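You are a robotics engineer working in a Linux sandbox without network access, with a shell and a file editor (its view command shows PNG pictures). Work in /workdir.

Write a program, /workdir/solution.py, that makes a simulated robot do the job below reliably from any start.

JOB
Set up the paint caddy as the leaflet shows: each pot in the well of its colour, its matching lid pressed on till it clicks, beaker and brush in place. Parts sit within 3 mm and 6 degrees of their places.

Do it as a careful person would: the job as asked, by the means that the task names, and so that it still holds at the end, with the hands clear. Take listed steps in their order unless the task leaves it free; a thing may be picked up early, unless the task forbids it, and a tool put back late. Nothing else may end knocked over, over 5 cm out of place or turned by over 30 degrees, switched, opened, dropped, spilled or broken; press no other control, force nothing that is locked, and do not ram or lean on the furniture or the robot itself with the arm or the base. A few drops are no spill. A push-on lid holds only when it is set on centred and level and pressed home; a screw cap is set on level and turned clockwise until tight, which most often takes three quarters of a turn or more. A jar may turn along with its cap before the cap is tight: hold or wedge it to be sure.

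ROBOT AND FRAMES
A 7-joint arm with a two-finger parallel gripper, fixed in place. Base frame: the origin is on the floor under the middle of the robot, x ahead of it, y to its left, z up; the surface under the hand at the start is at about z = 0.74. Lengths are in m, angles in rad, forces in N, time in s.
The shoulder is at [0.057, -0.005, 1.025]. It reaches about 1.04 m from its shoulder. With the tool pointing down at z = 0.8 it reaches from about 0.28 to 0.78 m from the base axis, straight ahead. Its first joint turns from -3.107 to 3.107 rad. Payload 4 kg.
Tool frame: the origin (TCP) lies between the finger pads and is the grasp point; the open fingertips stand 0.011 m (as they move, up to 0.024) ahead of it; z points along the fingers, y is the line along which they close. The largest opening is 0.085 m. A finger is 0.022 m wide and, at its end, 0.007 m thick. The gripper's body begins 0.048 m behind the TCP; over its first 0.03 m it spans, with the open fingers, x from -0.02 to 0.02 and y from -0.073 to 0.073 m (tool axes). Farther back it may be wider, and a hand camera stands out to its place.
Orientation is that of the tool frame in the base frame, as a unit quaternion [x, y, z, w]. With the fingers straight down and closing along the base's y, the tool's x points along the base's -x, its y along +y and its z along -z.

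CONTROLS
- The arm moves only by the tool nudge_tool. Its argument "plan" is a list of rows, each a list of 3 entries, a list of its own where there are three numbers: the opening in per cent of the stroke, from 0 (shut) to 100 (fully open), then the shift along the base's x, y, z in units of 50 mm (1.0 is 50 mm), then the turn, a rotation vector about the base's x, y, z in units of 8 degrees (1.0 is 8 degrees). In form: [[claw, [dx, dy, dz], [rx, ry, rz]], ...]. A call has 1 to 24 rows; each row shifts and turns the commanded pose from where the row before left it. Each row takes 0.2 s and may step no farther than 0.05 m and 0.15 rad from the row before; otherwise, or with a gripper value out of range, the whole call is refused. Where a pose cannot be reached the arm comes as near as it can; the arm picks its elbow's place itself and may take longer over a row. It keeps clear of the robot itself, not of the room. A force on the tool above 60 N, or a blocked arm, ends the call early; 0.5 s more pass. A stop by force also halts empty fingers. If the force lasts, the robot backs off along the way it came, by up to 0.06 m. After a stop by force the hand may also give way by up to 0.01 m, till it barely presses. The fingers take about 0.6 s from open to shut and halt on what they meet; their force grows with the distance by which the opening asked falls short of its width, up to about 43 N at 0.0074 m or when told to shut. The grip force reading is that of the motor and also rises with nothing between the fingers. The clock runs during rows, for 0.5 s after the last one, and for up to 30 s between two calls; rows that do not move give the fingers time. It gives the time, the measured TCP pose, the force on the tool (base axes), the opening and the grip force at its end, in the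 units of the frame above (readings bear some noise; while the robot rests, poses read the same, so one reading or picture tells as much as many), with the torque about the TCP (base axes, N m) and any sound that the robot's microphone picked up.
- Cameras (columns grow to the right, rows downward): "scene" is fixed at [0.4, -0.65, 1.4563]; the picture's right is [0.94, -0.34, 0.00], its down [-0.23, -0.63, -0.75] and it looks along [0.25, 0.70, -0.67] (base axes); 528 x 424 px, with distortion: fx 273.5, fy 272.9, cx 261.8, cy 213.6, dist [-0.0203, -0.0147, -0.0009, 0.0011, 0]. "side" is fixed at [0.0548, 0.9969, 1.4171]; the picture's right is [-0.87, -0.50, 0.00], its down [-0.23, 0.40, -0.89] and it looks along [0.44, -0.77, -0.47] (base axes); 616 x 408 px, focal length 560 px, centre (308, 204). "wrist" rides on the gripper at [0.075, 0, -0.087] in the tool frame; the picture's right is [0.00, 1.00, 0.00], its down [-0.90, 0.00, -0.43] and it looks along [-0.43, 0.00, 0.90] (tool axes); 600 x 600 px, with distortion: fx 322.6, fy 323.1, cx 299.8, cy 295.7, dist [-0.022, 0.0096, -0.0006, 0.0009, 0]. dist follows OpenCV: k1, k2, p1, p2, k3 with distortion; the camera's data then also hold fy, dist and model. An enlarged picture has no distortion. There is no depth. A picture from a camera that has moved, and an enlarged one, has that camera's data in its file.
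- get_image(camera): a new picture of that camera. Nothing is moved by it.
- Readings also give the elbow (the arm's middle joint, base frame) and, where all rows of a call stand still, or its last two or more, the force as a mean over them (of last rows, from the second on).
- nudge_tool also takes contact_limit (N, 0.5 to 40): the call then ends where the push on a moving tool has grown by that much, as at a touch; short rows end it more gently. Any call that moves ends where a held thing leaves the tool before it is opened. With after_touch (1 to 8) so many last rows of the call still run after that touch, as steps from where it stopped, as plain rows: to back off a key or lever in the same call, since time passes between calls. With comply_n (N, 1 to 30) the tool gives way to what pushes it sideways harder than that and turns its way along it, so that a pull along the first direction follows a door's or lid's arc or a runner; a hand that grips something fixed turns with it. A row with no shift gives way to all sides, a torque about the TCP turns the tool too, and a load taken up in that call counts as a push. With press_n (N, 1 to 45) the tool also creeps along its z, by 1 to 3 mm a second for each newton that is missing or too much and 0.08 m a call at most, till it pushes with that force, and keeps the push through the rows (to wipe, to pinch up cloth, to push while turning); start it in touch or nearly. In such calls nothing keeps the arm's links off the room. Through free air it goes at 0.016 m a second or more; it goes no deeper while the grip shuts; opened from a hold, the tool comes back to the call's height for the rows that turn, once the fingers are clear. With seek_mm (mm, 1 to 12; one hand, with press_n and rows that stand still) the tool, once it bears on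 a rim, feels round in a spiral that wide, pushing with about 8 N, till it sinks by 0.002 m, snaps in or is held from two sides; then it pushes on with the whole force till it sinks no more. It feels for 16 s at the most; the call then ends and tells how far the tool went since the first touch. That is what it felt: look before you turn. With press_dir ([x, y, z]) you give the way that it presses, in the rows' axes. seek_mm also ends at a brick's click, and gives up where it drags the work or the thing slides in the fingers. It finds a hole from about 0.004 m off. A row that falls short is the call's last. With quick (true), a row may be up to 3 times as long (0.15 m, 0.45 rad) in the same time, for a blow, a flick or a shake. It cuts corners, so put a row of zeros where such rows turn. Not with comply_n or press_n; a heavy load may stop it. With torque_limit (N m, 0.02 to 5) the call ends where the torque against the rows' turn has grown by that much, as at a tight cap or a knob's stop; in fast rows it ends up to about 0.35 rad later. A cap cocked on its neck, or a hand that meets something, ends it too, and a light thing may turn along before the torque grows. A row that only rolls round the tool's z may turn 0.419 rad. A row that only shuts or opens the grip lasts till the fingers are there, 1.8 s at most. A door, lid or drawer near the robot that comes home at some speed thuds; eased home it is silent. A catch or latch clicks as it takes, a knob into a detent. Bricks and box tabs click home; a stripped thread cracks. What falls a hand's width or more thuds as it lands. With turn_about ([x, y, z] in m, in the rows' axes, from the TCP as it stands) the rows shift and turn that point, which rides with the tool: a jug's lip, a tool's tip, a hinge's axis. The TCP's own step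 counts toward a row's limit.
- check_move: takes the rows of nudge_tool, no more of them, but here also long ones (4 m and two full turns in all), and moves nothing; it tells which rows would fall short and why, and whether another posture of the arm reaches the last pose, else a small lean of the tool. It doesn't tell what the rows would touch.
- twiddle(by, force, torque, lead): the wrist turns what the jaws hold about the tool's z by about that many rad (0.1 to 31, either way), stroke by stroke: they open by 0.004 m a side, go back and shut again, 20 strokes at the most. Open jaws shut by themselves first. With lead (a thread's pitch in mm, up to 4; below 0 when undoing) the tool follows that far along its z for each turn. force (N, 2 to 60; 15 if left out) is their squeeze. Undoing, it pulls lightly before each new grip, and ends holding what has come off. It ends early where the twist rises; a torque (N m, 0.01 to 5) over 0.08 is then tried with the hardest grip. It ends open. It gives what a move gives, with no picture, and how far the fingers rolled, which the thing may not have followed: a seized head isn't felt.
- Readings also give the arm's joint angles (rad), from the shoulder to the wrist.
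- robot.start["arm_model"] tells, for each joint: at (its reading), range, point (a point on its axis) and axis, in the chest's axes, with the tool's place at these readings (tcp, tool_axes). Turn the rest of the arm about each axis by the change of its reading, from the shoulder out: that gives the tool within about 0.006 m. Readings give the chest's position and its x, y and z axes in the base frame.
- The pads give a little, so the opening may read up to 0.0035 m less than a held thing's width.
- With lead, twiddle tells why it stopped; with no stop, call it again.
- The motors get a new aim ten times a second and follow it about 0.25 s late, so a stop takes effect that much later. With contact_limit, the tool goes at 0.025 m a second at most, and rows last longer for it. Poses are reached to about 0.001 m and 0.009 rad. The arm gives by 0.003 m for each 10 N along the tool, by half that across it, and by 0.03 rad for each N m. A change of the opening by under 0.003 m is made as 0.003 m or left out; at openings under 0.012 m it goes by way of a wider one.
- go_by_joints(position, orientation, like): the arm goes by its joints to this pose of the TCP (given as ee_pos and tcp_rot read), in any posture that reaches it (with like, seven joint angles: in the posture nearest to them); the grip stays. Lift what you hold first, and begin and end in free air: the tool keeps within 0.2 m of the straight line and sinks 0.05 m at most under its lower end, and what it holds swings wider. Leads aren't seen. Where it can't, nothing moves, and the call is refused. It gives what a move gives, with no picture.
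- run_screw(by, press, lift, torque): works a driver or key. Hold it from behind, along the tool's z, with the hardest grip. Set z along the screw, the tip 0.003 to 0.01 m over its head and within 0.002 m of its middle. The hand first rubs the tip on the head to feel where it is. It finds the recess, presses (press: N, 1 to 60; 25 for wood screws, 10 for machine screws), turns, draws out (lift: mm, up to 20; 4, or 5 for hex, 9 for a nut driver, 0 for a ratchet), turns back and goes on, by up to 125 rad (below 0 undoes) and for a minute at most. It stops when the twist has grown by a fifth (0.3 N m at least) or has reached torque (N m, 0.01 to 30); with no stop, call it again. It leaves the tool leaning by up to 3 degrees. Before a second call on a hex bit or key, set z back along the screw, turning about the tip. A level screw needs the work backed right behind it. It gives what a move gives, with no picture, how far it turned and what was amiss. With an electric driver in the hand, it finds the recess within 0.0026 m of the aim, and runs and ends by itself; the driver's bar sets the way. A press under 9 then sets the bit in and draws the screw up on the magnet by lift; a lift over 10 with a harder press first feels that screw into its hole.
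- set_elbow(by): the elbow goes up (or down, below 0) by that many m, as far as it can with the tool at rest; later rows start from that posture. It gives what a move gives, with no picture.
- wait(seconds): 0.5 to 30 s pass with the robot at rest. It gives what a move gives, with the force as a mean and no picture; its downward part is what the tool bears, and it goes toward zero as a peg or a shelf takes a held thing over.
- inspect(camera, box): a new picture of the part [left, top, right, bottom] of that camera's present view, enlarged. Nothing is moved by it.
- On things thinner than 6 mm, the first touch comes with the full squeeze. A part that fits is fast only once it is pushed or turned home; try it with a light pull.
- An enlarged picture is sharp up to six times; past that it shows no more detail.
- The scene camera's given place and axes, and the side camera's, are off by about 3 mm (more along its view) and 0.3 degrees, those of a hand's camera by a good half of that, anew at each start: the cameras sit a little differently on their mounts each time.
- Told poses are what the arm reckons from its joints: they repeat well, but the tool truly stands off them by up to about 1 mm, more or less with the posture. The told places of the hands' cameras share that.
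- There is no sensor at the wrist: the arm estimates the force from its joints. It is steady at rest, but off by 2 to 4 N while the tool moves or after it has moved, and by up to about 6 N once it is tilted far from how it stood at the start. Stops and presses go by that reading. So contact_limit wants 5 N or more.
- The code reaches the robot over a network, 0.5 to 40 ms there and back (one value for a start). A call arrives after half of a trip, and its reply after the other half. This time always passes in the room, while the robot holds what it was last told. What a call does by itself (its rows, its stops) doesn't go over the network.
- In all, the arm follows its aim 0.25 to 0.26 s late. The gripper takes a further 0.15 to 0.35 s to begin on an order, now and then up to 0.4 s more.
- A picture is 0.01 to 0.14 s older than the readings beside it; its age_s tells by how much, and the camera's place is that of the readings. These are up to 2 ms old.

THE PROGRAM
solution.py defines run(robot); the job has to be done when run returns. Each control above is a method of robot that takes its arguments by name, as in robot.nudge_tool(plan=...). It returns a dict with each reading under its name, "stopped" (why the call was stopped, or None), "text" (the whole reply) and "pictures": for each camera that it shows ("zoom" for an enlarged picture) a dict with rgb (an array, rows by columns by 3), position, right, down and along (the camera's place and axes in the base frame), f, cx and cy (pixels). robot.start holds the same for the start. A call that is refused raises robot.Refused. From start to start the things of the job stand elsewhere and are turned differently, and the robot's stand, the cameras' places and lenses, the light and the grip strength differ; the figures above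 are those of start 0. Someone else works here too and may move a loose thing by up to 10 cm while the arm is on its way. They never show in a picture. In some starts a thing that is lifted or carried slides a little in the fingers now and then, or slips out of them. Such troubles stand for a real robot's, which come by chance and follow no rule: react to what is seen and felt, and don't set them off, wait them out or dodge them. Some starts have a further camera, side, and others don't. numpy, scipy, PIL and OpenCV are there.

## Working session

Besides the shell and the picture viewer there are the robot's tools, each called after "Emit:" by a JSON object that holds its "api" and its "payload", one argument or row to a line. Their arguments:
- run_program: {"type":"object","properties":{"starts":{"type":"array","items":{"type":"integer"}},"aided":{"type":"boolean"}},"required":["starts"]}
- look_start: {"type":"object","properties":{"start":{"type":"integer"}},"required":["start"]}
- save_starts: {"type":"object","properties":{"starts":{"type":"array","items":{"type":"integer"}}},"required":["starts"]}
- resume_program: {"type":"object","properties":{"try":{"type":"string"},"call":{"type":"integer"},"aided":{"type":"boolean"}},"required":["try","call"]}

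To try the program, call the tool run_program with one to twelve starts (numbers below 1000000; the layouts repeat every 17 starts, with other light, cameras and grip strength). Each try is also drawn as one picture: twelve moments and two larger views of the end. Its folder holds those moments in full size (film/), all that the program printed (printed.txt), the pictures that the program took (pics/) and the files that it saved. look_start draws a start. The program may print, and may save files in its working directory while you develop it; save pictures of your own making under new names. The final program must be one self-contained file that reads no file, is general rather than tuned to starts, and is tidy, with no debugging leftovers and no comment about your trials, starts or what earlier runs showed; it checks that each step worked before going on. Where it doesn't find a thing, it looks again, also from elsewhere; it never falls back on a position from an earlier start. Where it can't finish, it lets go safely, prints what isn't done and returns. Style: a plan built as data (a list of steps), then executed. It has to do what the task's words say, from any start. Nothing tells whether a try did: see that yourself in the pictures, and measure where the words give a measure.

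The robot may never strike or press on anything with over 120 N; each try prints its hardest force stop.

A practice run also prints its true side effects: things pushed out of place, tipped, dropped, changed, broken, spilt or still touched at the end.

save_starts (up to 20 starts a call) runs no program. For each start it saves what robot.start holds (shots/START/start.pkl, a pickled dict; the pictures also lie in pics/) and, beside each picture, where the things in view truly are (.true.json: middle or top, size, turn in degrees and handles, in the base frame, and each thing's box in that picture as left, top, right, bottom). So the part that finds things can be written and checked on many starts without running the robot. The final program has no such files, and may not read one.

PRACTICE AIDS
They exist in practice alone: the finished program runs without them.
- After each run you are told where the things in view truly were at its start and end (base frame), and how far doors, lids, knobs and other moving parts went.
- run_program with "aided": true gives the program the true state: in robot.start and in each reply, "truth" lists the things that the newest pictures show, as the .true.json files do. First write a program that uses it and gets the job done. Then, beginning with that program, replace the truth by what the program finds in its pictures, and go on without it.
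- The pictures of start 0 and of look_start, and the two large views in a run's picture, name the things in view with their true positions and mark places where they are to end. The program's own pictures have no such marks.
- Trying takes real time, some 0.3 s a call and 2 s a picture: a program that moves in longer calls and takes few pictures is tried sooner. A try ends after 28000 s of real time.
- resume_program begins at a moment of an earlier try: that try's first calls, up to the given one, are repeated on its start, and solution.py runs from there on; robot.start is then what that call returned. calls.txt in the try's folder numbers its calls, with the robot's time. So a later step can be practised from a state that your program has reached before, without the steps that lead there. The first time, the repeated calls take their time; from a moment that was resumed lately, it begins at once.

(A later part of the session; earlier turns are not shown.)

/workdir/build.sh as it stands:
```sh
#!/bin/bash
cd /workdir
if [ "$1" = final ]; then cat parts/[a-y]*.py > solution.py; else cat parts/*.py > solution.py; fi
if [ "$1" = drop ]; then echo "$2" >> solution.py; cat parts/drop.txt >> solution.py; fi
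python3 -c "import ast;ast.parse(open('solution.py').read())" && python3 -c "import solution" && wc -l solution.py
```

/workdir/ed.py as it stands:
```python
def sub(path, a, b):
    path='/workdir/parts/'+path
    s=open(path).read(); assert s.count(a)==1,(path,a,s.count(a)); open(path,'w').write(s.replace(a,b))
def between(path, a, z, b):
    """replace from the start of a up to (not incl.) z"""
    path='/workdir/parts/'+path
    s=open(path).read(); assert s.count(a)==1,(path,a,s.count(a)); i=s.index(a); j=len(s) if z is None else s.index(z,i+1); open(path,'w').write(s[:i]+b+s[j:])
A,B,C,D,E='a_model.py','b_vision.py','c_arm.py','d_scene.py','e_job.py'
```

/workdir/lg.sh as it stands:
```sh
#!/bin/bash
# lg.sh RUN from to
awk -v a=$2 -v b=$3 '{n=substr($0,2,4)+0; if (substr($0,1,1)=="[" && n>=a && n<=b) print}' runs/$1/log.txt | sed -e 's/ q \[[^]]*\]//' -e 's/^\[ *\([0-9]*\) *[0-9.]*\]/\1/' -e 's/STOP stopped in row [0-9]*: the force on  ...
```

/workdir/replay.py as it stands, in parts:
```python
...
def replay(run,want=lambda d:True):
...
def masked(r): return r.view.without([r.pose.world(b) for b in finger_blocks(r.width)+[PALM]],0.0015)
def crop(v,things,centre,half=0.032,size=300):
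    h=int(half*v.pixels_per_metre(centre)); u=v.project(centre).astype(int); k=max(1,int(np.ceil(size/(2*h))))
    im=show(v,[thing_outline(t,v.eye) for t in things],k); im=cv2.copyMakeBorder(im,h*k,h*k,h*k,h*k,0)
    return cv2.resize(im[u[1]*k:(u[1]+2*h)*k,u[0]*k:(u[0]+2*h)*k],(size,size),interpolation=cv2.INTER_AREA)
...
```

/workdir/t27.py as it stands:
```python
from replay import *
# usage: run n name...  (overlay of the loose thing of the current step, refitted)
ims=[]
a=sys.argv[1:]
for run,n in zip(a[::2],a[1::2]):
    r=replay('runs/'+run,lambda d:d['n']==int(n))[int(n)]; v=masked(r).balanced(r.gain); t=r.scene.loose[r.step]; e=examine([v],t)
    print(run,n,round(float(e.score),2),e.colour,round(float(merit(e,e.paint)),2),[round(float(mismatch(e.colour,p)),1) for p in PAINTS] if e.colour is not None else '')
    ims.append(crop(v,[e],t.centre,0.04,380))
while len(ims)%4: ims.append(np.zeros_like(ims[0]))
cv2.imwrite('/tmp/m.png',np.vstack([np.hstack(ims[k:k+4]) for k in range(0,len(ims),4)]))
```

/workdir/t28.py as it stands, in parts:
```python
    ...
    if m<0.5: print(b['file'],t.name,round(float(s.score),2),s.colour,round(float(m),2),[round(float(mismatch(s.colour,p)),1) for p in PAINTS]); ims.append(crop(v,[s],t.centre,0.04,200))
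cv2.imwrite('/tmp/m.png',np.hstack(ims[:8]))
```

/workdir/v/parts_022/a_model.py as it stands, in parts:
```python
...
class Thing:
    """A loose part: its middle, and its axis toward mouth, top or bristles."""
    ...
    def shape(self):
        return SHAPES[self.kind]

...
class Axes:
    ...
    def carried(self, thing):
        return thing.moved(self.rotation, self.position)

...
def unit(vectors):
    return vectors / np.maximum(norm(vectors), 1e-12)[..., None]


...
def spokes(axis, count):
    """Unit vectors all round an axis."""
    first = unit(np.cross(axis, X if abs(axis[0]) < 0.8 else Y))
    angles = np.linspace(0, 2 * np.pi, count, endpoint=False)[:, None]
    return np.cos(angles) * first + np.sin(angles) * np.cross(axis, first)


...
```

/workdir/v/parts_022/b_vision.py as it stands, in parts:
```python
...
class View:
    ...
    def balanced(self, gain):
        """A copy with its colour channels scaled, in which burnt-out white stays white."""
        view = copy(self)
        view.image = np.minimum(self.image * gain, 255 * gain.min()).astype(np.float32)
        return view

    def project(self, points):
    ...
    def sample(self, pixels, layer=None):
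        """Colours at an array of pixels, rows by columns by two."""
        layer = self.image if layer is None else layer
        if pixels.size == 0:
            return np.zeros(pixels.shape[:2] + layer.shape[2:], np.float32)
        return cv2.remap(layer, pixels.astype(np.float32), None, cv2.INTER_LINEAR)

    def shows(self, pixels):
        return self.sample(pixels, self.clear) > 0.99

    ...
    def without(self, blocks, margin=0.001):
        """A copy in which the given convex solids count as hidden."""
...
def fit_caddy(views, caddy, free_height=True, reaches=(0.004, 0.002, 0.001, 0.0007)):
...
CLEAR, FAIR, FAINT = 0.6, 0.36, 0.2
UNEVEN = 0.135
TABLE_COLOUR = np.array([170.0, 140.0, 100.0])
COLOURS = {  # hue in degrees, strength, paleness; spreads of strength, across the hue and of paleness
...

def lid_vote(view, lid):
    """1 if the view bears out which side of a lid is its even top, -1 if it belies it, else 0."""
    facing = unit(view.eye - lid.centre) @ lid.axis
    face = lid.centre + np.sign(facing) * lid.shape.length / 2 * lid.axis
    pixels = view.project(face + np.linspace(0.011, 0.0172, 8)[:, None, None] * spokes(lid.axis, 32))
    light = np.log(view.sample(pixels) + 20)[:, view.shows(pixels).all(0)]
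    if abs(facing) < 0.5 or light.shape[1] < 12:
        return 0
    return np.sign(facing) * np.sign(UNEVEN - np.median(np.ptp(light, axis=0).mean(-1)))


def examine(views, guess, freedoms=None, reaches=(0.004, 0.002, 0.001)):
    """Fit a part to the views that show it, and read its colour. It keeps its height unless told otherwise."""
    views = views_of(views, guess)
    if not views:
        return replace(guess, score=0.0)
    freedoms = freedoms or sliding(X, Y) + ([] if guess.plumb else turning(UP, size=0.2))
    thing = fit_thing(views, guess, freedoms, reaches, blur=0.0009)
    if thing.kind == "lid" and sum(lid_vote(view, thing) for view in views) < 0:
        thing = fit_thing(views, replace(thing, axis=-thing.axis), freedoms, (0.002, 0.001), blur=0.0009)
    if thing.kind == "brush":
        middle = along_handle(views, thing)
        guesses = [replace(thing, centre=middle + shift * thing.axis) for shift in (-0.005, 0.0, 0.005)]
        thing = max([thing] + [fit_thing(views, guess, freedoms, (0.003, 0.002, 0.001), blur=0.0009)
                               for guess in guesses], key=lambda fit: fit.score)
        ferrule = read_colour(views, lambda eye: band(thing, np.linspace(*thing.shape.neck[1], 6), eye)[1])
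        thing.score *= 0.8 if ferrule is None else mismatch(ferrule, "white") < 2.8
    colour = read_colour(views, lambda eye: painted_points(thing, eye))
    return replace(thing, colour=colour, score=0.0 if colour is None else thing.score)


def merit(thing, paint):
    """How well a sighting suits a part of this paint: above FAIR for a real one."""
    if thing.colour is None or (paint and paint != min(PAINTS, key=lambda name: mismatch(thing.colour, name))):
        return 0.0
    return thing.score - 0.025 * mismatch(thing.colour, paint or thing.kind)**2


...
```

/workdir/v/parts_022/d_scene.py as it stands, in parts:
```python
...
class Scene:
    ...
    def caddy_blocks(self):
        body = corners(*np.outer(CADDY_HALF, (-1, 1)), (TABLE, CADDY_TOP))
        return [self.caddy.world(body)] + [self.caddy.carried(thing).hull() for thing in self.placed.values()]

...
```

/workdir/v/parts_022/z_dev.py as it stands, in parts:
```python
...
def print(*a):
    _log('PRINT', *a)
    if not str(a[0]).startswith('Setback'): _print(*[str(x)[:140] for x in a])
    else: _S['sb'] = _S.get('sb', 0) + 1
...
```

```bash
cd /workdir && ./lg.sh 022_start44 424 450 | grep -v -E 'held|caddy'; ./lg.sh 022_start44 815 823 | grep -v caddy; echo; awk '{n=substr($0,2,4)+0; if (substr($0,1,1)=="[" && n>=585 && n<=603) print}' runs/022_start53/log.txt | tr -s ' ' | cut -c1-150
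```

```text
424 FOUND turmeric lid c [ 537.5 -228.6 746.8] ax [ 0. 0. 57.3] sc 0.52 merit 0.41
424 best_grip [ 537.5 -228.6 764.6] tw 0 pi 0.0 ro 0.0 reach 193 strain 6.7
425 nudge 7 p [ 538.5 -228.2 848.6] F [-1. -2.6 0.5] w 53.3 g 0 
426 sight turmeric lid c [ 537.9 -228.4 746.8] ax [ 0. 0. 57.3] sc 0.58 merit 0.54
427 nudge 2 p [ 537.3 -228.2 790.8] F [ 0. -2.1 1. ] w 53.3 g 0 
428 sight turmeric lid c [ 537. -228.3 746.8] ax [ 0. 0. 57.3] sc 0.95 merit 0.93
428 grip [ 537. -228.3 764.6] tw -0 pi 0.0 ro 0.0 reach 193
429 nudge 6 G p [ 536.7 -228.2 764.6] F [-0.9 -1.6 0.5] w 53.3 g 0 
430 nudge 1 p [ 537.4 -228.1 764.6] F [ 0.8 -0.7 -0.7] w 39.5 g 26 
431 nudge 4 p [ 537. -228.4 843.4] F [-0.7 -1. -1. ] w 39.5 g 26 
432 nudge 20 p [665.7 119.2 855.4] F [ 0.2 -1.2 -1.1] w 39.5 g 26 
434 nudge 2 p [663.4 117.8 831.7] F [-0.8 -0.9 -0.1] w 39.5 g 26 
435 seat [664.4 118.6 816.4] tw -0 pi 0.4 ro 0.0 reach 99
436 nudge 2 G p [664.4 118.5 829.5] F [-0.6 -1.7 0.1] w 39.5 g 26 
437 nudge 2 G p [664.6 118.6 825.9] F [-1.2 -1.8 0.1] w 39.5 g 25 
438 nudge 3 G p [663.9 117.9 819.6] F [-0.2 -0.3 -1.2] w 39.5 g 26 
439 nudge 2 G p [665.5 118.9 817.7] F [-1.7 -1.1 3.6] w 39.5 g 25 
440 nudge 2 G p [665.3 118.9 817.5] F [-1.6 -1.9 7.7] w 39.5 g 25 
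440 lower short 1.1
441 nudge 1 p [665.2 119. 817.4] F [-3.6 -2.2 12.2] w 39.5 g 26 
442 nudge 1 p [664.9 118.9 816.7] F [-5.8 -2.2 16. ] w 39.5 g 26 
443 nudge 1 p [665.9 119. 814.5] F [-6.3 -2.3 17.5] w 39.5 g 25 
444 nudge 1 p [666.1 119.2 811.9] F [-3.9 -1.5 17.4] w 39.5 g 25 
445 nudge 2 p [665.7 119.1 812. ] F [ 0.5 -0.5 9.2] w 39.5 g 25 
445 press False
446 nudge 1 p [665.8 119.1 812.2] F [-0.4 -1.1 0.5] w 50.7 g 0 
447 nudge 3 p [661.3 117.8 890. ] F [-1. -2.1 -0.8] w 50.7 g 0 
448 check True turmeric lid (array([-0.4, 0.9, 0. ]), 0.79)
449 nudge 1 p [661.8 118.1 889.6] F [-0.9 -1.1 0.2] w 0.0 g 19 
450 nudge 5 p [664.9 119.3 840.2] F [ 0.5 -0.7 -0.1] w 0.0 g 20 
815 nudge 1 p [ -47.1 585.2 1130. ] F [ 0. -3.3 0.3] w 85.3 g 0 
816 nudge 24 p [ 538.2 223.6 1034. ] F [-0.9 0.6 0.4] w 85.3 g 0 
817 nudge 11 p [ 568.7 17.5 1004.7] F [-1. -0.8 0.4] w 85.3 g 0 
819 nudge 11 p [584.7 61.1 894.9] F [-0.6 -0.4 0.4] w 85.3 g 0 
821 nudge 22 p [588.1 -24.1 894.9] F [-0.4 -1.2 1.1] w 85.3 g 0 
822 check False turmeric lid 
822 check True cinnamon lid (array([ 0.8, -0.1, 0. ]), 0.73)
822 check True spinach lid (array([-0.5, 0.2, 0. ]), 0.54)
822 check True beetroot lid (array([-0.6, -0.3, 0. ]), 0.66)
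822 check True charcoal lid (array([ 0.5, -1.2, 0. ]), 0.83)
822 check True beaker (array([0.6, 0.6, 0. ]), 0.37)
822 check True brush (array([ 0.6, 0.3, -0. ]), 0.7)
823 nudge 4 p [ 588.9 -23.9 1001.4] F [-0.6 -1.4 -0.1] w 85.3 g 0 
823 PRINT Not done: paprika pot, turmeric lid, paprika lid

[585 891.2] fallen 7 
[585 891.2] FOUND beaker c [ 271.3 -485.4 765. ] ax [-12.8 -55.8 0. ] sc 0.71 merit 0.53
[585 891.2] best_grip [ 266.7 -491.7 778.6] tw -59 pi -33.0 ro 0.0 reach 92 strain 10.8
[586 898.9] nudge 8 p [ 238.7 -528.8 849.5] F [ 0. -0.7 1.4] w 64.0 g 0 q [-1.3 1.1 0.5 0.8 -0.8 1.8 -0.5] 
[587 898.9] sight beaker c [ 271.6 -484.7 765. ] ax [-13. -55.8 0. ] sc 0.71 merit 0.52
[588 900.2] nudge 2 p [ 250.3 -515.9 824.8] F [-2.1 -0.7 1.1] w 64.0 g 0 q [-1.2 1.1 0.5 0.9 -0.8 1.7 -0.5] 
[589 900.2] sight beaker c [ 271.5 -485.2 765. ] ax [-13.1 -55.8 0. ] sc 0.72 merit 0.55
[589 900.2] grip [ 266.9 -491.4 778.6] tw -59 pi -33.0 ro 0.0 reach 93
[590 903.4] nudge 11 G p [ 267.1 -491.2 778.5] F [-3.4 -0.4 1.1] w 64.0 g 0 q [-1.2 1.1 0.5 1.1 -0.8 1.6 -0.4] 
[591 905.0] nudge 1 p [ 267. -491.4 779.2] F [-0.8 0.4 0.9] w 50.4 g 42 q [-1.2 1.1 0.5 1.1 -0.8 1.6 -0.4] 
[591 905.0] seat None
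[591 905.0] ASIDE
[591 905.0] rest 7.2 [ 552.2 -166.6 778.7] tw -46 pi 57.1 ro 0.0 reach 139 beaker c [ 558.4 -179.3 771. ] ax [ 0. -0. 57.3] sc 0.72 merit 0.55
[592 907.0] nudge 5 p [ 266.7 -492. 876.7] F [ 0. 0.3 -0.8] w 50.4 g 42 q [-1.2 1. 0.5 1. -0.8 1.7 -0.5] 
[593 912.3] nudge 24 p [ 536.6 -209. 876.5] F [-1.4 -1.3 2. ] w 50.4 g 42 q [ 0.7 0.9 1.1 2. -0.2 0.2 -1. ] 
[594 914.0] nudge 6 p [ 551.6 -165.8 876.2] F [-3. -1.1 1.5] w 50.4 g 42 q [ 0.9 1.1 1.2 2.1 -0.2 0.1 -1.1] 
[595 915.4] nudge 4 p [ 557.7 -167.1 818.2] F [-0.6 0.3 32. ] w 50.0 g 41 q [ 0.9 1.3 1.1 2.1 -0.3 0. -1.2] 
[595 915.4] PRINT Setback: the arm fell short
[596 916.5] nudge 3 p [ 557.9 -167.1 818.1] F [-0.4 0.3 32.1] w 50.0 g 41 q [ 0.9 1.3 1.1 2.1 -0.3 0. -1.2] 
[596 916.5] UNTANGLE
[597 917.6] nudge 3 p [ 551.9 -166.7 846.1] F [-0.9 2.2 -0.3] w 50.0 g 41 q [ 0.9 1.2 1.1 2.1 -0.3 0. -1.1] 
[598 918.3] nudge 1 p [ 552.4 -166.1 859.5] F [0.6 0.3 1.8] w 50.0 g 41 q [ 0.9 1.1 1.2 2.1 -0.3 0.1 -1.1] 
[599 920.9] nudge 10 p [ 513.5 -153.5 1050.9] F [-1.4 -0.1 0.5] w 50.0 g 41 q [ 0.9 0.4 1.3 1.7 -0.1 0.9 -0.8] 
[600 924.8] go_by 0 p [ 494.7 -146.5 1079.8] F [-1.6 0.6 0.6] w 50.0 g 42 q [-0.3 0.3 0. 1.4 -0. 1.3 0. ] 
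[600 924.8] seat None
[600 924.8] ASIDE
[600 924.8] rest 7.2 [ 552.2 -166.6 778.7] tw -46 pi 57.1 ro 0.0 reach 139 beaker c [ 558.4 -179.3 771. ] ax [ 0. -0. 57.3] sc 0.72 merit 0.55
[601 929.7] nudge 19 p [ 552.4 -166.4 860.8] F [-1.1 -0.7 2.1] w 50.0 g 41 q [ 0.9 1.1 1.1 2.1 0.4 0.1 -1.8] 
[602 930.8] nudge 3 p [ 553.5 -167. 817.8] F [-1.1 1.7 33.4] w 50.0 g 41 q [ 0.9 1.3 1.1 2.1 0.3 0. -1.9] 
[602 930.8] PRINT Setback: the arm fell short
[603 932.0] nudge 3 p [ 553.7 -167. 817.8] F [-1. 1.6 33.2] w 50.0 g 41 q [ 0.9 1.3 1.1 2.1 0.3 0. -1.9] 
[603 932.0] UNTANGLE
```

```bash
cd /workdir && cat > t29.py <<'EOF'
from replay import *
# review looks: merits of all placed parts
ims=[]
for run in sys.argv[1:]:
    R=replay(run,lambda d:d['caller'][-1:]==['review']); ns=sorted(R)[-2:]; out=[]
    for n in ns:
        r=R[n]; v=masked(r).balanced(r.gain); sc=r.scene; o=[]
        c=fit_caddy([v.without(sc.caddy_blocks()[1:])],sc.caddy)
        for name,t in sc.placed.items():
            if t.kind=='pot' and f'{t.paint} lid' in sc.placed: continue
            g=c.carried(t); e=examine([v],g,reaches=(0.003,0.002,0.001)); m=merit(e,e.paint)
            o.append(f'{name[:4]}{m:.2f}/{e.score:.2f}')
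            if m<0.42: ims.append(crop(v,[e],g.centre,0.04,250)); o[-1]+='*'+str(None if e.colour is None else e.colour.astype(int))
        print(run[5:],' '.join(o))
while len(ims)%6: ims.append(np.zeros_like(ims[0]))
if ims: cv2.imwrite('/tmp/m.png',np.vstack([np.hstack(ims[k:k+6]) for k in range(0,len(ims),6)]))
EOF
export OMP_NUM_THREADS=1; python3 t29.py runs/022_start44 runs/018_start* runs/021_start36 runs/021_start46 runs/021_start49 runs/022_start60
```

```text
022_start44 turm0.36/0.47*[230 230 109] cinn0.71/0.75 spin0.53/0.54 beet0.64/0.66 char0.72/0.82 beak0.19/0.46*[ 91 151 226] brus0.67/0.70Traceback (most recent call last):
  File "/workdir/t29.py", line 13, in <module>
    if m<0.42: ims.append(crop(v,[e],g.centre,0.04,250)); o[-1]+='*'+str(None if e.colour is None else e.colour.astype(int))
                          ~~~~^^^^^^^^^^^^^^^^^^^^^^^^^
  File "/workdir/replay.py", line 35, in crop
    return cv2.resize(im[u[1]*k:(u[1]+2*h)*k,u[0]*k:(u[0]+2*h)*k],(size,size),interpolation=cv2.INTER_AREA)
           ~~~~~~~~~~^^^^^^^^^^^^^^^^^^^^^^^^^^^^^^^^^^^^^^^^^^^^^^^^^^^^^^^^^^^^^^^^^^^^^^^^^^^^^^^^^^^^^^
cv2.error: OpenCV(4.12.0) /io/opencv/modules/imgproc/src/resize.cpp:4208: error: (-215:Assertion failed) !ssize.empty() in function 'resize'
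```

View /tmp/m.png

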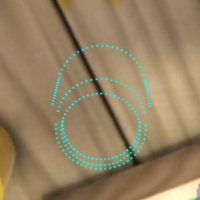

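```bash
cd /workdir && sed -i 's/u=v.project(centre).astype(int)/u=v.project(centre).astype(int).clip(0,599)/' replay.py && export OMP_NUM_THREADS=1; python3 t29.py runs/022_start44 runs/018_start* runs/021_start36 runs/021_start46 runs/021_start49 runs/022_start60; python3 - <<'EOF'
import cv2,glob,numpy as np,os
f=sorted(glob.glob('/workdir/runs/022_start44/pics/*_wrist.png'),key=lambda f:int(os.path.basename(f).split('_')[0]))[-2:]
a=np.hstack([cv2.imread(x) for x in f]); m=cv2.imread('/tmp/m.png'); m=cv2.resize(m,(1200,m.shape[0]*1200//m.shape[1]),interpolation=cv2.INTER_AREA)
cv2.imwrite('/tmp/m.png',np.vstack([a,m]))
EOF
```

```text
022_start44 turm0.36/0.47*[230 230 109] cinn0.71/0.75 spin0.53/0.54 beet0.64/0.66 char0.72/0.82 beak0.19/0.46*[ 91 151 226] brus0.67/0.70
022_start44 turm-0.08/0.00*[230 224 107] cinn0.68/0.69 spin0.67/0.70 beet0.57/0.66 char0.71/0.74 beak0.32/0.38*[ 65 111 183] brus0.76/0.76
018_start22 turm0.78/0.79 papr0.80/0.81 cinn0.71/0.73 spin0.71/0.72 beet0.63/0.65 char0.87/0.90 beak0.84/0.85 brus0.63/0.69
018_start22 turm0.68/0.79 papr0.73/0.74 cinn0.64/0.65 spin0.73/0.74 beet0.79/0.79 char0.60/0.60 beak0.85/0.86 brus0.74/0.78
018_start24 turm0.57/0.63 papr0.71/0.76 cinn0.65/0.73 spin0.64/0.64 beet0.56/0.58 char0.57/0.71 beak0.75/0.76 brus0.71/0.74
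018_start24 turm-0.04/0.00*[188 144  49] papr0.70/0.77 cinn0.71/0.73 spin0.70/0.75 beet0.52/0.67 char0.71/0.73 beak0.76/0.78 brus0.75/0.76
018_start25 turm0.74/0.75 papr0.74/0.76 cinn0.72/0.74 spin0.56/0.58 beet0.65/0.68 char0.80/0.88 beak0.77/0.79 brus0.67/0.75
018_start25 turm-0.05/0.00*[203 155  50] papr0.72/0.75 cinn0.67/0.67 spin0.72/0.73 beet0.66/0.72 char0.77/0.80 beak0.70/0.74 brus0.79/0.79
018_start28 turm0.59/0.60 papr0.65/0.67 cinn0.70/0.72 spin0.68/0.68 beet0.72/0.73 char0.73/0.79 beak0.80/0.80 brus0.71/0.75
018_start28 turm0.00/0.00*None papr0.72/0.77 cinn0.71/0.71 spin0.78/0.81 beet0.69/0.77 char0.71/0.74 beak0.78/0.80 brus0.77/0.77
018_start30 turm0.58/0.61 papr0.66/0.69 cinn0.70/0.75 spin0.58/0.59 beet0.68/0.69 char0.73/0.81 beak0.78/0.80 brus0.68/0.72
018_start30 turm-0.05/0.00*[213 163  54] papr0.69/0.74 cinn0.65/0.66 spin0.71/0.73 beet0.71/0.77 char0.72/0.75 beak0.71/0.73 brus0.75/0.76
018_start32 turm0.00/0.00*None papr0.77/0.78 cinn0.69/0.70 spin0.75/0.76 beet0.78/0.79 char0.69/0.69 beak0.84/0.85 brus0.71/0.72
018_start32 turm0.67/0.79 papr0.69/0.73 cinn0.60/0.66 spin0.68/0.69 beet0.68/0.68 char0.77/0.78 beak0.79/0.80 brus0.71/0.73
021_start36 turm0.70/0.75 papr0.69/0.72 spin0.61/0.63 beet0.67/0.67 char0.64/0.67 beak0.79/0.83 brus0.67/0.74 cinn0.73/0.75
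021_start36 turm0.67/0.74 papr0.82/0.83 spin0.46/0.47 beet0.80/0.82 char0.85/0.88 beak0.83/0.85 brus0.64/0.70 cinn0.85/0.87
021_start46 turm0.00/0.00*None papr0.70/0.72 cinn0.79/0.80 spin0.72/0.73 beet0.85/0.85 char0.67/0.77 beak0.21/0.38*[ 79 138 220] brus0.71/0.71
021_start46 turm0.66/0.66 papr0.75/0.76 cinn0.82/0.84 spin0.69/0.71 beet0.71/0.73 char0.65/0.72 beak0.33/0.48*[ 78 134 211] brus0.59/0.67
021_start49 cinn0.75/0.78 turm0.00/0.00*None spin0.76/0.77 beet0.75/0.75 char0.84/0.85 brus0.71/0.72 papr0.83/0.84
021_start49 cinn0.85/0.86 turm0.70/0.76 spin0.73/0.73 beet0.70/0.71 char0.78/0.79 brus0.69/0.74 papr0.72/0.76
022_start60 cinn0.85/0.85 spin0.61/0.63 turm0.46/0.46 papr0.61/0.62 beet0.61/0.64 beak0.76/0.77 brus0.57/0.69 char0.88/0.89
022_start60 cinn0.73/0.75 spin0.65/0.65 turm0.00/0.00*None papr0.77/0.80 beet0.66/0.74 beak0.69/0.73 brus0.71/0.72 char0.86/0.90
```

View /tmp/m.png

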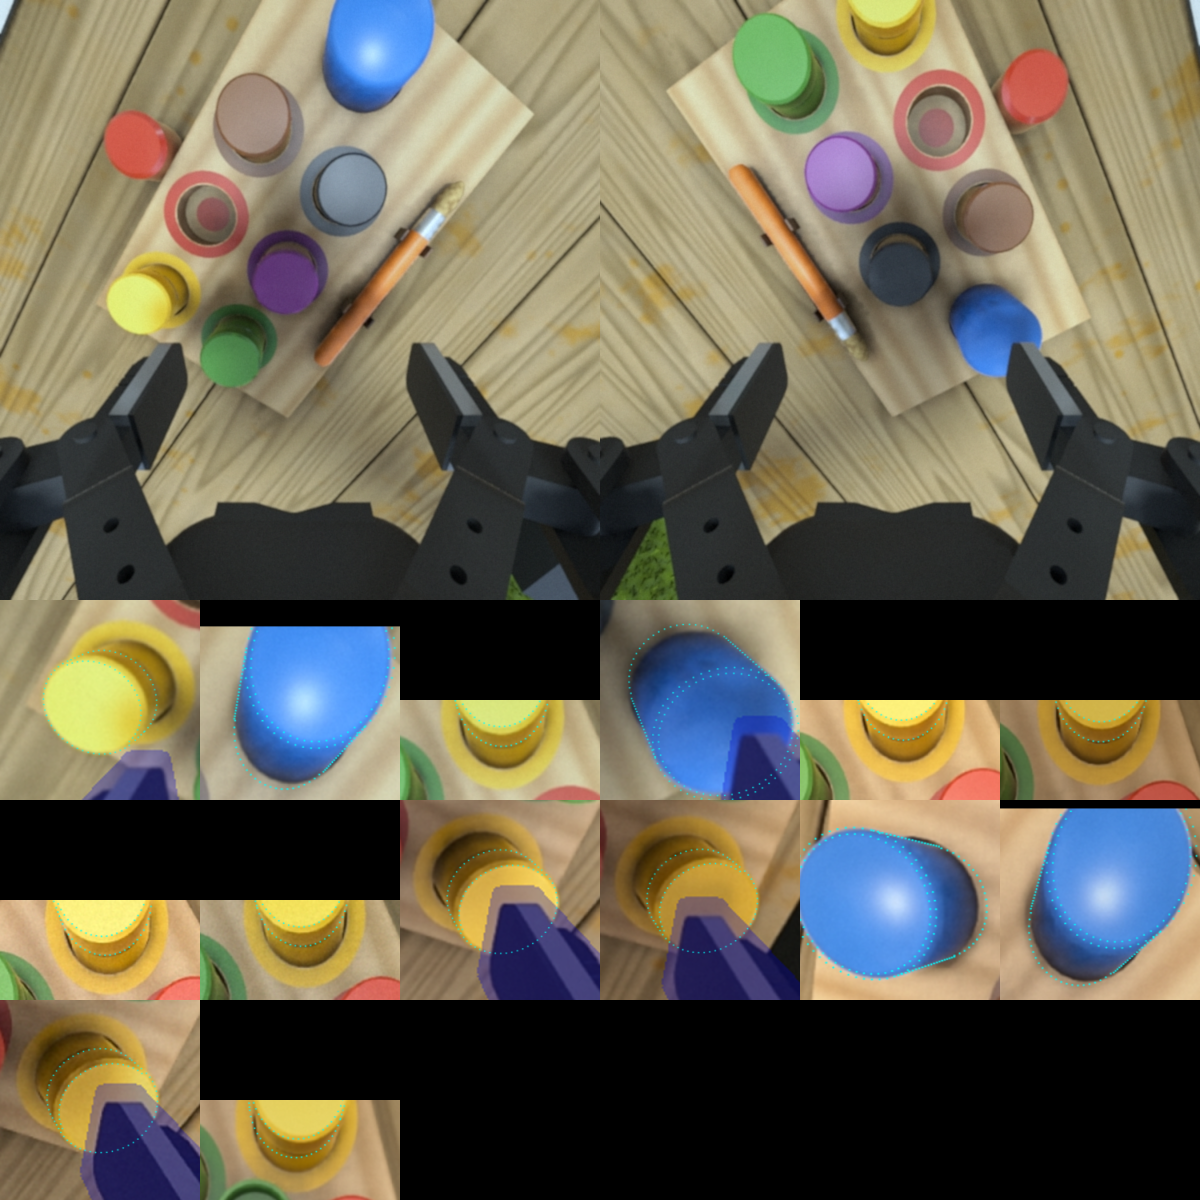

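```bash
cd /workdir && cat > t30.py <<'EOF'
from replay import *
ims=[]
def add(run,ns,t=None):
    for n,r in replay('runs/'+run,lambda d:d['n'] in ns).items():
        v=masked(r).balanced(r.gain); u=t or r.scene.loose['beaker']; ims.append(crop(v,[],u.centre,0.05,300)); print(run,n,u.centre,u.axis)
np.set_printoptions(precision=3,suppress=True)
add('022_start44',(675,677,679),Thing('beaker',np.array([.801,-.060,.765]),X))
add('022_start44',range(680,686))
add('022_start44',range(694,700))
add('022_start53',(587,589))
add('018_start22',range(276,282))
while len(ims)%5: ims.append(np.zeros_like(ims[0]))
cv2.imwrite('/tmp/m.png',np.vstack([np.hstack(ims[k:k+5]) for k in range(0,len(ims),5)][:2]))
EOF
export OMP_NUM_THREADS=1; python3 t30.py
```

```text
022_start44 675 [ 0.801 -0.06   0.765] [1. 0. 0.]
022_start44 677 [ 0.801 -0.06   0.765] [1. 0. 0.]
022_start44 679 [ 0.801 -0.06   0.765] [1. 0. 0.]
022_start44 682 [ 0.801 -0.061  0.765] [-1.     0.001  0.   ]
022_start44 684 [ 0.801 -0.061  0.765] [-1.     0.002  0.   ]
022_start44 695 [ 0.478 -0.281  0.771] [0.    0.001 1.   ]
022_start44 697 [ 0.478 -0.282  0.771] [0.    0.001 1.   ]
022_start53 587 [ 0.271 -0.485  0.765] [-0.224 -0.975  0.   ]
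022_start53 589 [ 0.272 -0.485  0.765] [-0.227 -0.974  0.   ]Traceback (most recent call last):
  File "/workdir/t30.py", line 11, in <module>
    add('018_start22',range(276,282))
    ~~~^^^^^^^^^^^^^^^^^^^^^^^^^^^^^^
  File "/workdir/t30.py", line 5, in add
    v=masked(r).balanced(r.gain); u=t or r.scene.loose['beaker']; ims.append(crop(v,[],u.centre,0.05,300)); print(run,n,u.centre,u.axis)
                                         ~~~~~~~~~~~~~^^^^^^^^^^
KeyError: 'beaker'
```

View /tmp/m.png

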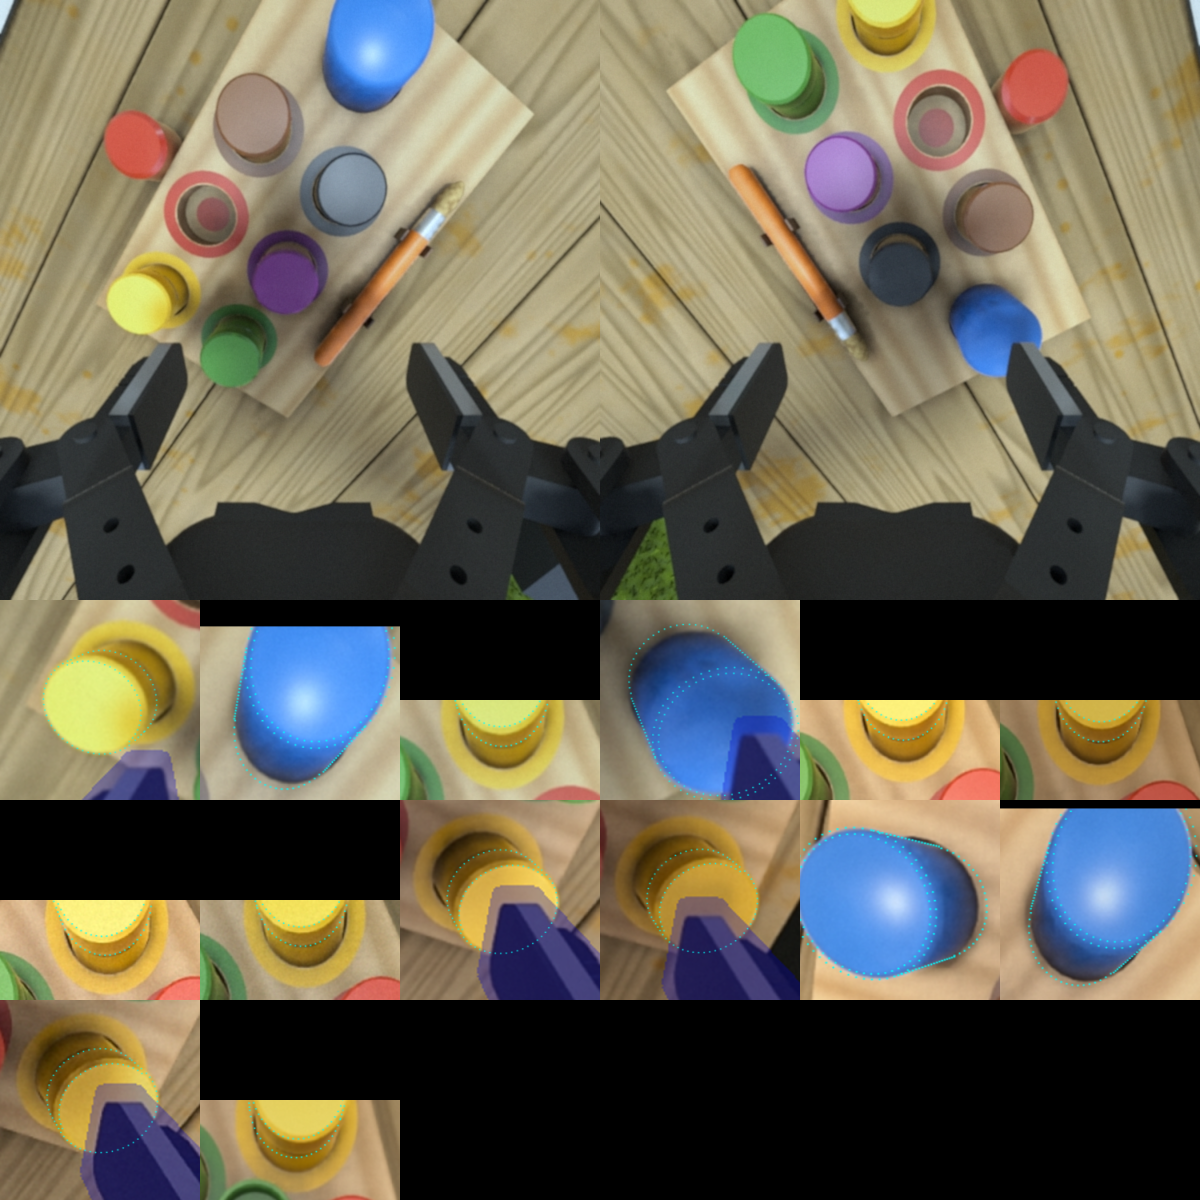

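```bash
cd /workdir && sed -i "s/^add('018_start22'.*/add('018_start22',[max(n for n,r in replay('runs\/018_start22',lambda d:d['step']=='beaker' and d['caller'][-1:]==['sight']).items())])/" t30.py && export OMP_NUM_THREADS=1; rm /tmp/m.png; python3 t30.py | tail -1
```

```text
018_start22 275 [ 0.659 -0.394  0.771] [0. 0. 1.]
```

View /tmp/m.png

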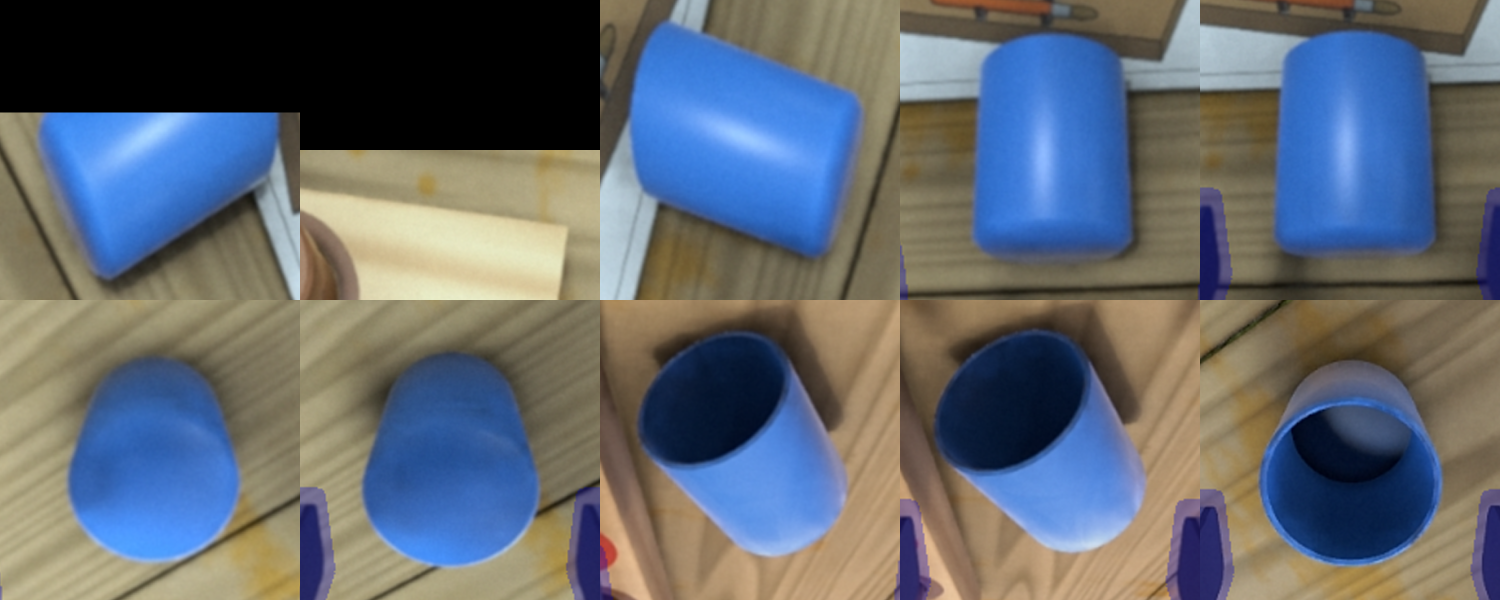

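```bash
cd /workdir && cat > t31.py <<'EOF'
from replay import *
def une(view,t,radii):
    facing = unit(view.eye - t.centre) @ t.axis
    face = t.centre + np.sign(facing) * t.shape.length / 2 * t.axis
    pixels = view.project(face + np.linspace(*radii, 8)[:, None, None] * spokes(t.axis, 32))
    light = np.log(view.sample(pixels) + 20)[:, view.shows(pixels).all(0)]
    return facing,(np.median(np.ptp(light, axis=0).mean(-1)) if light.shape[1]>=12 else np.nan)
for run in sorted(glob.glob('runs/018*')+glob.glob('runs/02[12]_*')):
    o=[]
    for n,r in replay(run,lambda d:d['caller'][-1:] in (['sight'],['place'],['review']) and (d['step']=='beaker' and d['held'] is None or d['caller'][-1:]==['review']) or d['n']<14).items():
        t=r.scene.loose.get('beaker') or (r.scene.caddy.carried(r.scene.placed['beaker']) if 'beaker' in r.scene.placed else None)
        if t is None: continue
        v=masked(r).balanced(r.gain); e=examine([v],t)
        if e.score>0.3:
            f,u=une(v,e,(0.015,0.0238))
            if abs(f)>0.3: o.append(f'{f:.1f}:{u:.2f}')
    print(run[5:],' '.join(o))
EOF
export OMP_NUM_THREADS=1; python3 t31.py
```

```text
018_start22 1.0:0.78 0.9:0.78 1.0:0.88 1.0:0.59 0.9:0.73 0.9:0.74
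018_start24 0.9:1.00 0.8:1.06 0.9:0.88 1.0:0.67 0.9:0.73 0.9:0.89
018_start25 0.9:0.96 0.9:0.97 0.9:0.86 1.0:0.69 0.9:0.84 0.9:0.83
018_start28 0.9:1.05 0.8:1.07 0.9:0.87 1.0:0.68 0.9:0.78 0.9:0.89
018_start30 1.0:0.94 0.9:0.93 1.0:0.86 1.0:0.72 0.9:0.75 0.9:0.80
018_start32 1.0:0.97 0.9:0.96 1.0:0.88 1.0:0.59 0.9:0.76 0.9:0.73
021_start36 0.9:1.05 0.9:1.09 0.9:1.08 0.9:1.10 0.9:1.06 1.0:0.76 0.9:0.95 0.9:0.92 1.0:0.80 0.9:1.03 0.9:0.88
021_start43 
021_start46 0.9:0.87 0.9:0.86 0.7:0.23 0.8:0.16 -0.5:0.19 -0.4:0.17 0.8:0.18 0.8:0.17 0.9:0.18 0.9:0.20 0.9:0.12 1.0:0.17 0.9:0.30 0.9:0.24
021_start49 1.0:0.99 0.9:0.97 1.0:0.77 1.0:0.75 1.0:0.76 0.9:0.88 1.0:0.76 0.9:0.88 1.0:0.75 0.9:0.80 0.7:0.86 1.0:0.77 0.9:0.88 1.0:0.65 0.9:0.73 1.0:0.74 0.9:0.88 1.0:0.75 0.9:0.88 0.7:0.84
022_start44 1.0:0.90 0.9:0.88 0.4:0.11 0.3:0.09 0.9:0.17 0.9:0.18 0.9:0.21 1.0:0.15 0.9:0.21 0.9:0.12 1.0:0.16 0.9:0.22 0.9:0.11
022_start48 
022_start53 0.9:1.03 0.9:1.07 0.8:0.61 0.8:0.63
022_start60 0.9:0.92 0.9:0.96 0.9:0.92 1.0:0.62 0.9:0.74 0.9:0.70 1.0:0.63 0.9:0.72 0.9:0.66
```

```bash
cd /workdir && cat > /tmp/e20.py <<'EOF'
from ed import *
between(B, "def lid_vote(", "def examine(", '''def end_vote(view, thing):
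    """1 if the view bears out which end of a lid or beaker is the even, closed one, -1 if it belies it, else 0."""
    closed, radii, uneven, least_facing = ENDS[thing.kind]
    facing = unit(view.eye - thing.centre) @ thing.axis
    face = thing.centre + np.sign(facing) * thing.shape.length / 2 * thing.axis
    pixels = view.project(face + np.linspace(*radii, 8)[:, None, None] * spokes(thing.axis, 32))
    light = np.log(view.sample(pixels) + 20)[:, view.shows(pixels).all(0)]
    if abs(facing) < least_facing or light.shape[1] < 12:
        return 0
    return closed * np.sign(facing) * np.sign(uneven - np.median(np.ptp(light, axis=0).mean(-1)))


''')
sub(B, "UNEVEN = 0.135\n", '''ENDS = {  # the closed end along the axis, radii to look between, its most unevenness, how squarely it must face
    "lid": (1, (0.011, 0.0172), 0.135, 0.5), "beaker": (-1, (0.015, 0.0238), 0.43, 0.3),
}
''')
sub(B, '''    if thing.kind == "lid" and sum(lid_vote(view, thing) for view in views) < 0:''', '''    if thing.kind in ENDS and sum(end_vote(view, thing) for view in views) < 0:''')
EOF
PYTHONPATH=. python3 /tmp/e20.py && ./build.sh; export OMP_NUM_THREADS=1; rm /tmp/m.png; python3 t27.py 022_start44 100 022_start44 113 022_start44 158 022_start44 127 022_start60 431 022_start60 440 022_start53 539 022_start53 549; ./lg.sh 022_start44 123 130; ./lg.sh 022_start53 461 468
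```

```text
1935 solution.py
022_start44 100 0.37 [150.0815 118.6488  87.8003] 0.0 [2.9, 7.8, 3.3, 9.9, 8.3, 7.4]
022_start44 113 0.34 [151.6062 111.7386  84.644 ] 0.0 [2.9, 6.0, 1.4, 10.4, 8.4, 7.6]
022_start44 158 0.46 [127.5698  78.3383  55.2927] 0.0 [2.7, 3.4, 1.6, 9.6, 7.5, 7.0]
022_start44 127 0.49 [154.1269  71.6857  66.8328] 0.48 [3.2, 0.6, 5.7, 11.9, 8.6, 8.6]
022_start60 431 0.35 [65.9673 65.8493 71.662 ] 0.33 [5.3, 5.6, 4.9, 3.9, 3.1, 0.9]
022_start60 440 0.31 [56.0208 56.0487 60.4943] 0.29 [5.1, 4.9, 4.3, 3.6, 3.0, 0.9]
022_start53 539 0.81 [51.5908 44.8311 41.9324] 0.0 [4.0, 3.1, 2.2, 3.7, 3.3, 2.5]
022_start53 549 0.84 [44.5269 38.5228 35.7355] 0.0 [3.9, 3.0, 2.3, 3.5, 3.2, 2.4]
123 fallen 12 
123 FOUND paprika pot c [717.4 41.6 763. ] ax [ 0. 0. -57.3] sc 0.74 merit 0.73
123 best_grip [705.9 37.6 784.9] tw 15 pi 45.0 ro 0.0 reach 188 strain 16.7
124 nudge 8 p [649.1 18.4 846. ] F [-1.4 -1.8 0.8] w 52.0 g 0 
125 sight paprika pot c [717.2 40.9 763. ] ax [ 0. 0. -57.3] sc 0.43 merit 0.41
126 nudge 2 p [677.6 26.4 814.5] F [-1.6 -2.5 -0.9] w 52.0 g 0 
127 sight paprika pot c [717.3 40.7 763. ] ax [ 0. 0. -57.3] sc 0.49 merit 0.48
127 grip [705.9 36.8 784.9] tw 15 pi 45.0 ro 0.0 reach 188
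128 nudge 9 G p [698.1 33.8 794.7] F [-1.6 -1.2 0.5] w 52.0 g 0 TOUCH
129 nudge 3 p [647.3 17.9 843.6] F [-1. -2.2 -1. ] w 52.0 g 0 
129 PRINT Setback: the fingers stopped short of the paprika pot
129 SEARCH paprika pot [0.7 0. 0.8]
130 nudge 1 p [647.6 17.9 843.7] F [-1. -1. 0.9] w 85.3 g 0 
130 UNTANGLE
461 fallen 36 
461 FOUND charcoal lid c [ 423.1 -485.2 778.8] ax [ 0. 0. -57.3] sc 0.76 merit 0.66
461 best_grip [ 424.2 -483.8 797.8] tw 105 pi -7.0 ro 0.0 reach 93 strain 74.4
462 nudge 14 p [ 430.1 -475.4 882.4] F [-1.6 0.6 0.9] w 53.9 g 0 
463 sight charcoal lid c [ 423. -485.4 778.8] ax [ 0. 0. -57.3] sc 0.67 merit 0.54
464 nudge 2 p [ 426.7 -482.1 826.2] F [-2.1 2.5 3.6] w 53.9 g 1 
465 sight charcoal lid c [ 422.3 -485.3 778.8] ax [ 0. 0. -57.3] sc 0.64 merit 0.47
465 grip [ 423.4 -483.9 797.8] tw 105 pi -7.0 ro 0.0 reach 93
466 nudge 6 G p [ 427. -482.5 826.2] F [-2. 1.6 2.7] w 53.9 g 1 TOUCH
467 nudge 2 p [ 429.2 -474.5 881.6] F [-1. 1. -0.6] w 53.9 g 0 
467 PRINT Setback: the fingers stopped short of the charcoal lid
467 SEARCH charcoal lid [ 0.4 -0.5 0.8]
468 nudge 1 p [ 429.2 -474.6 881.6] F [-1. 1.1 -0.5] w 84.7 g 0 
```

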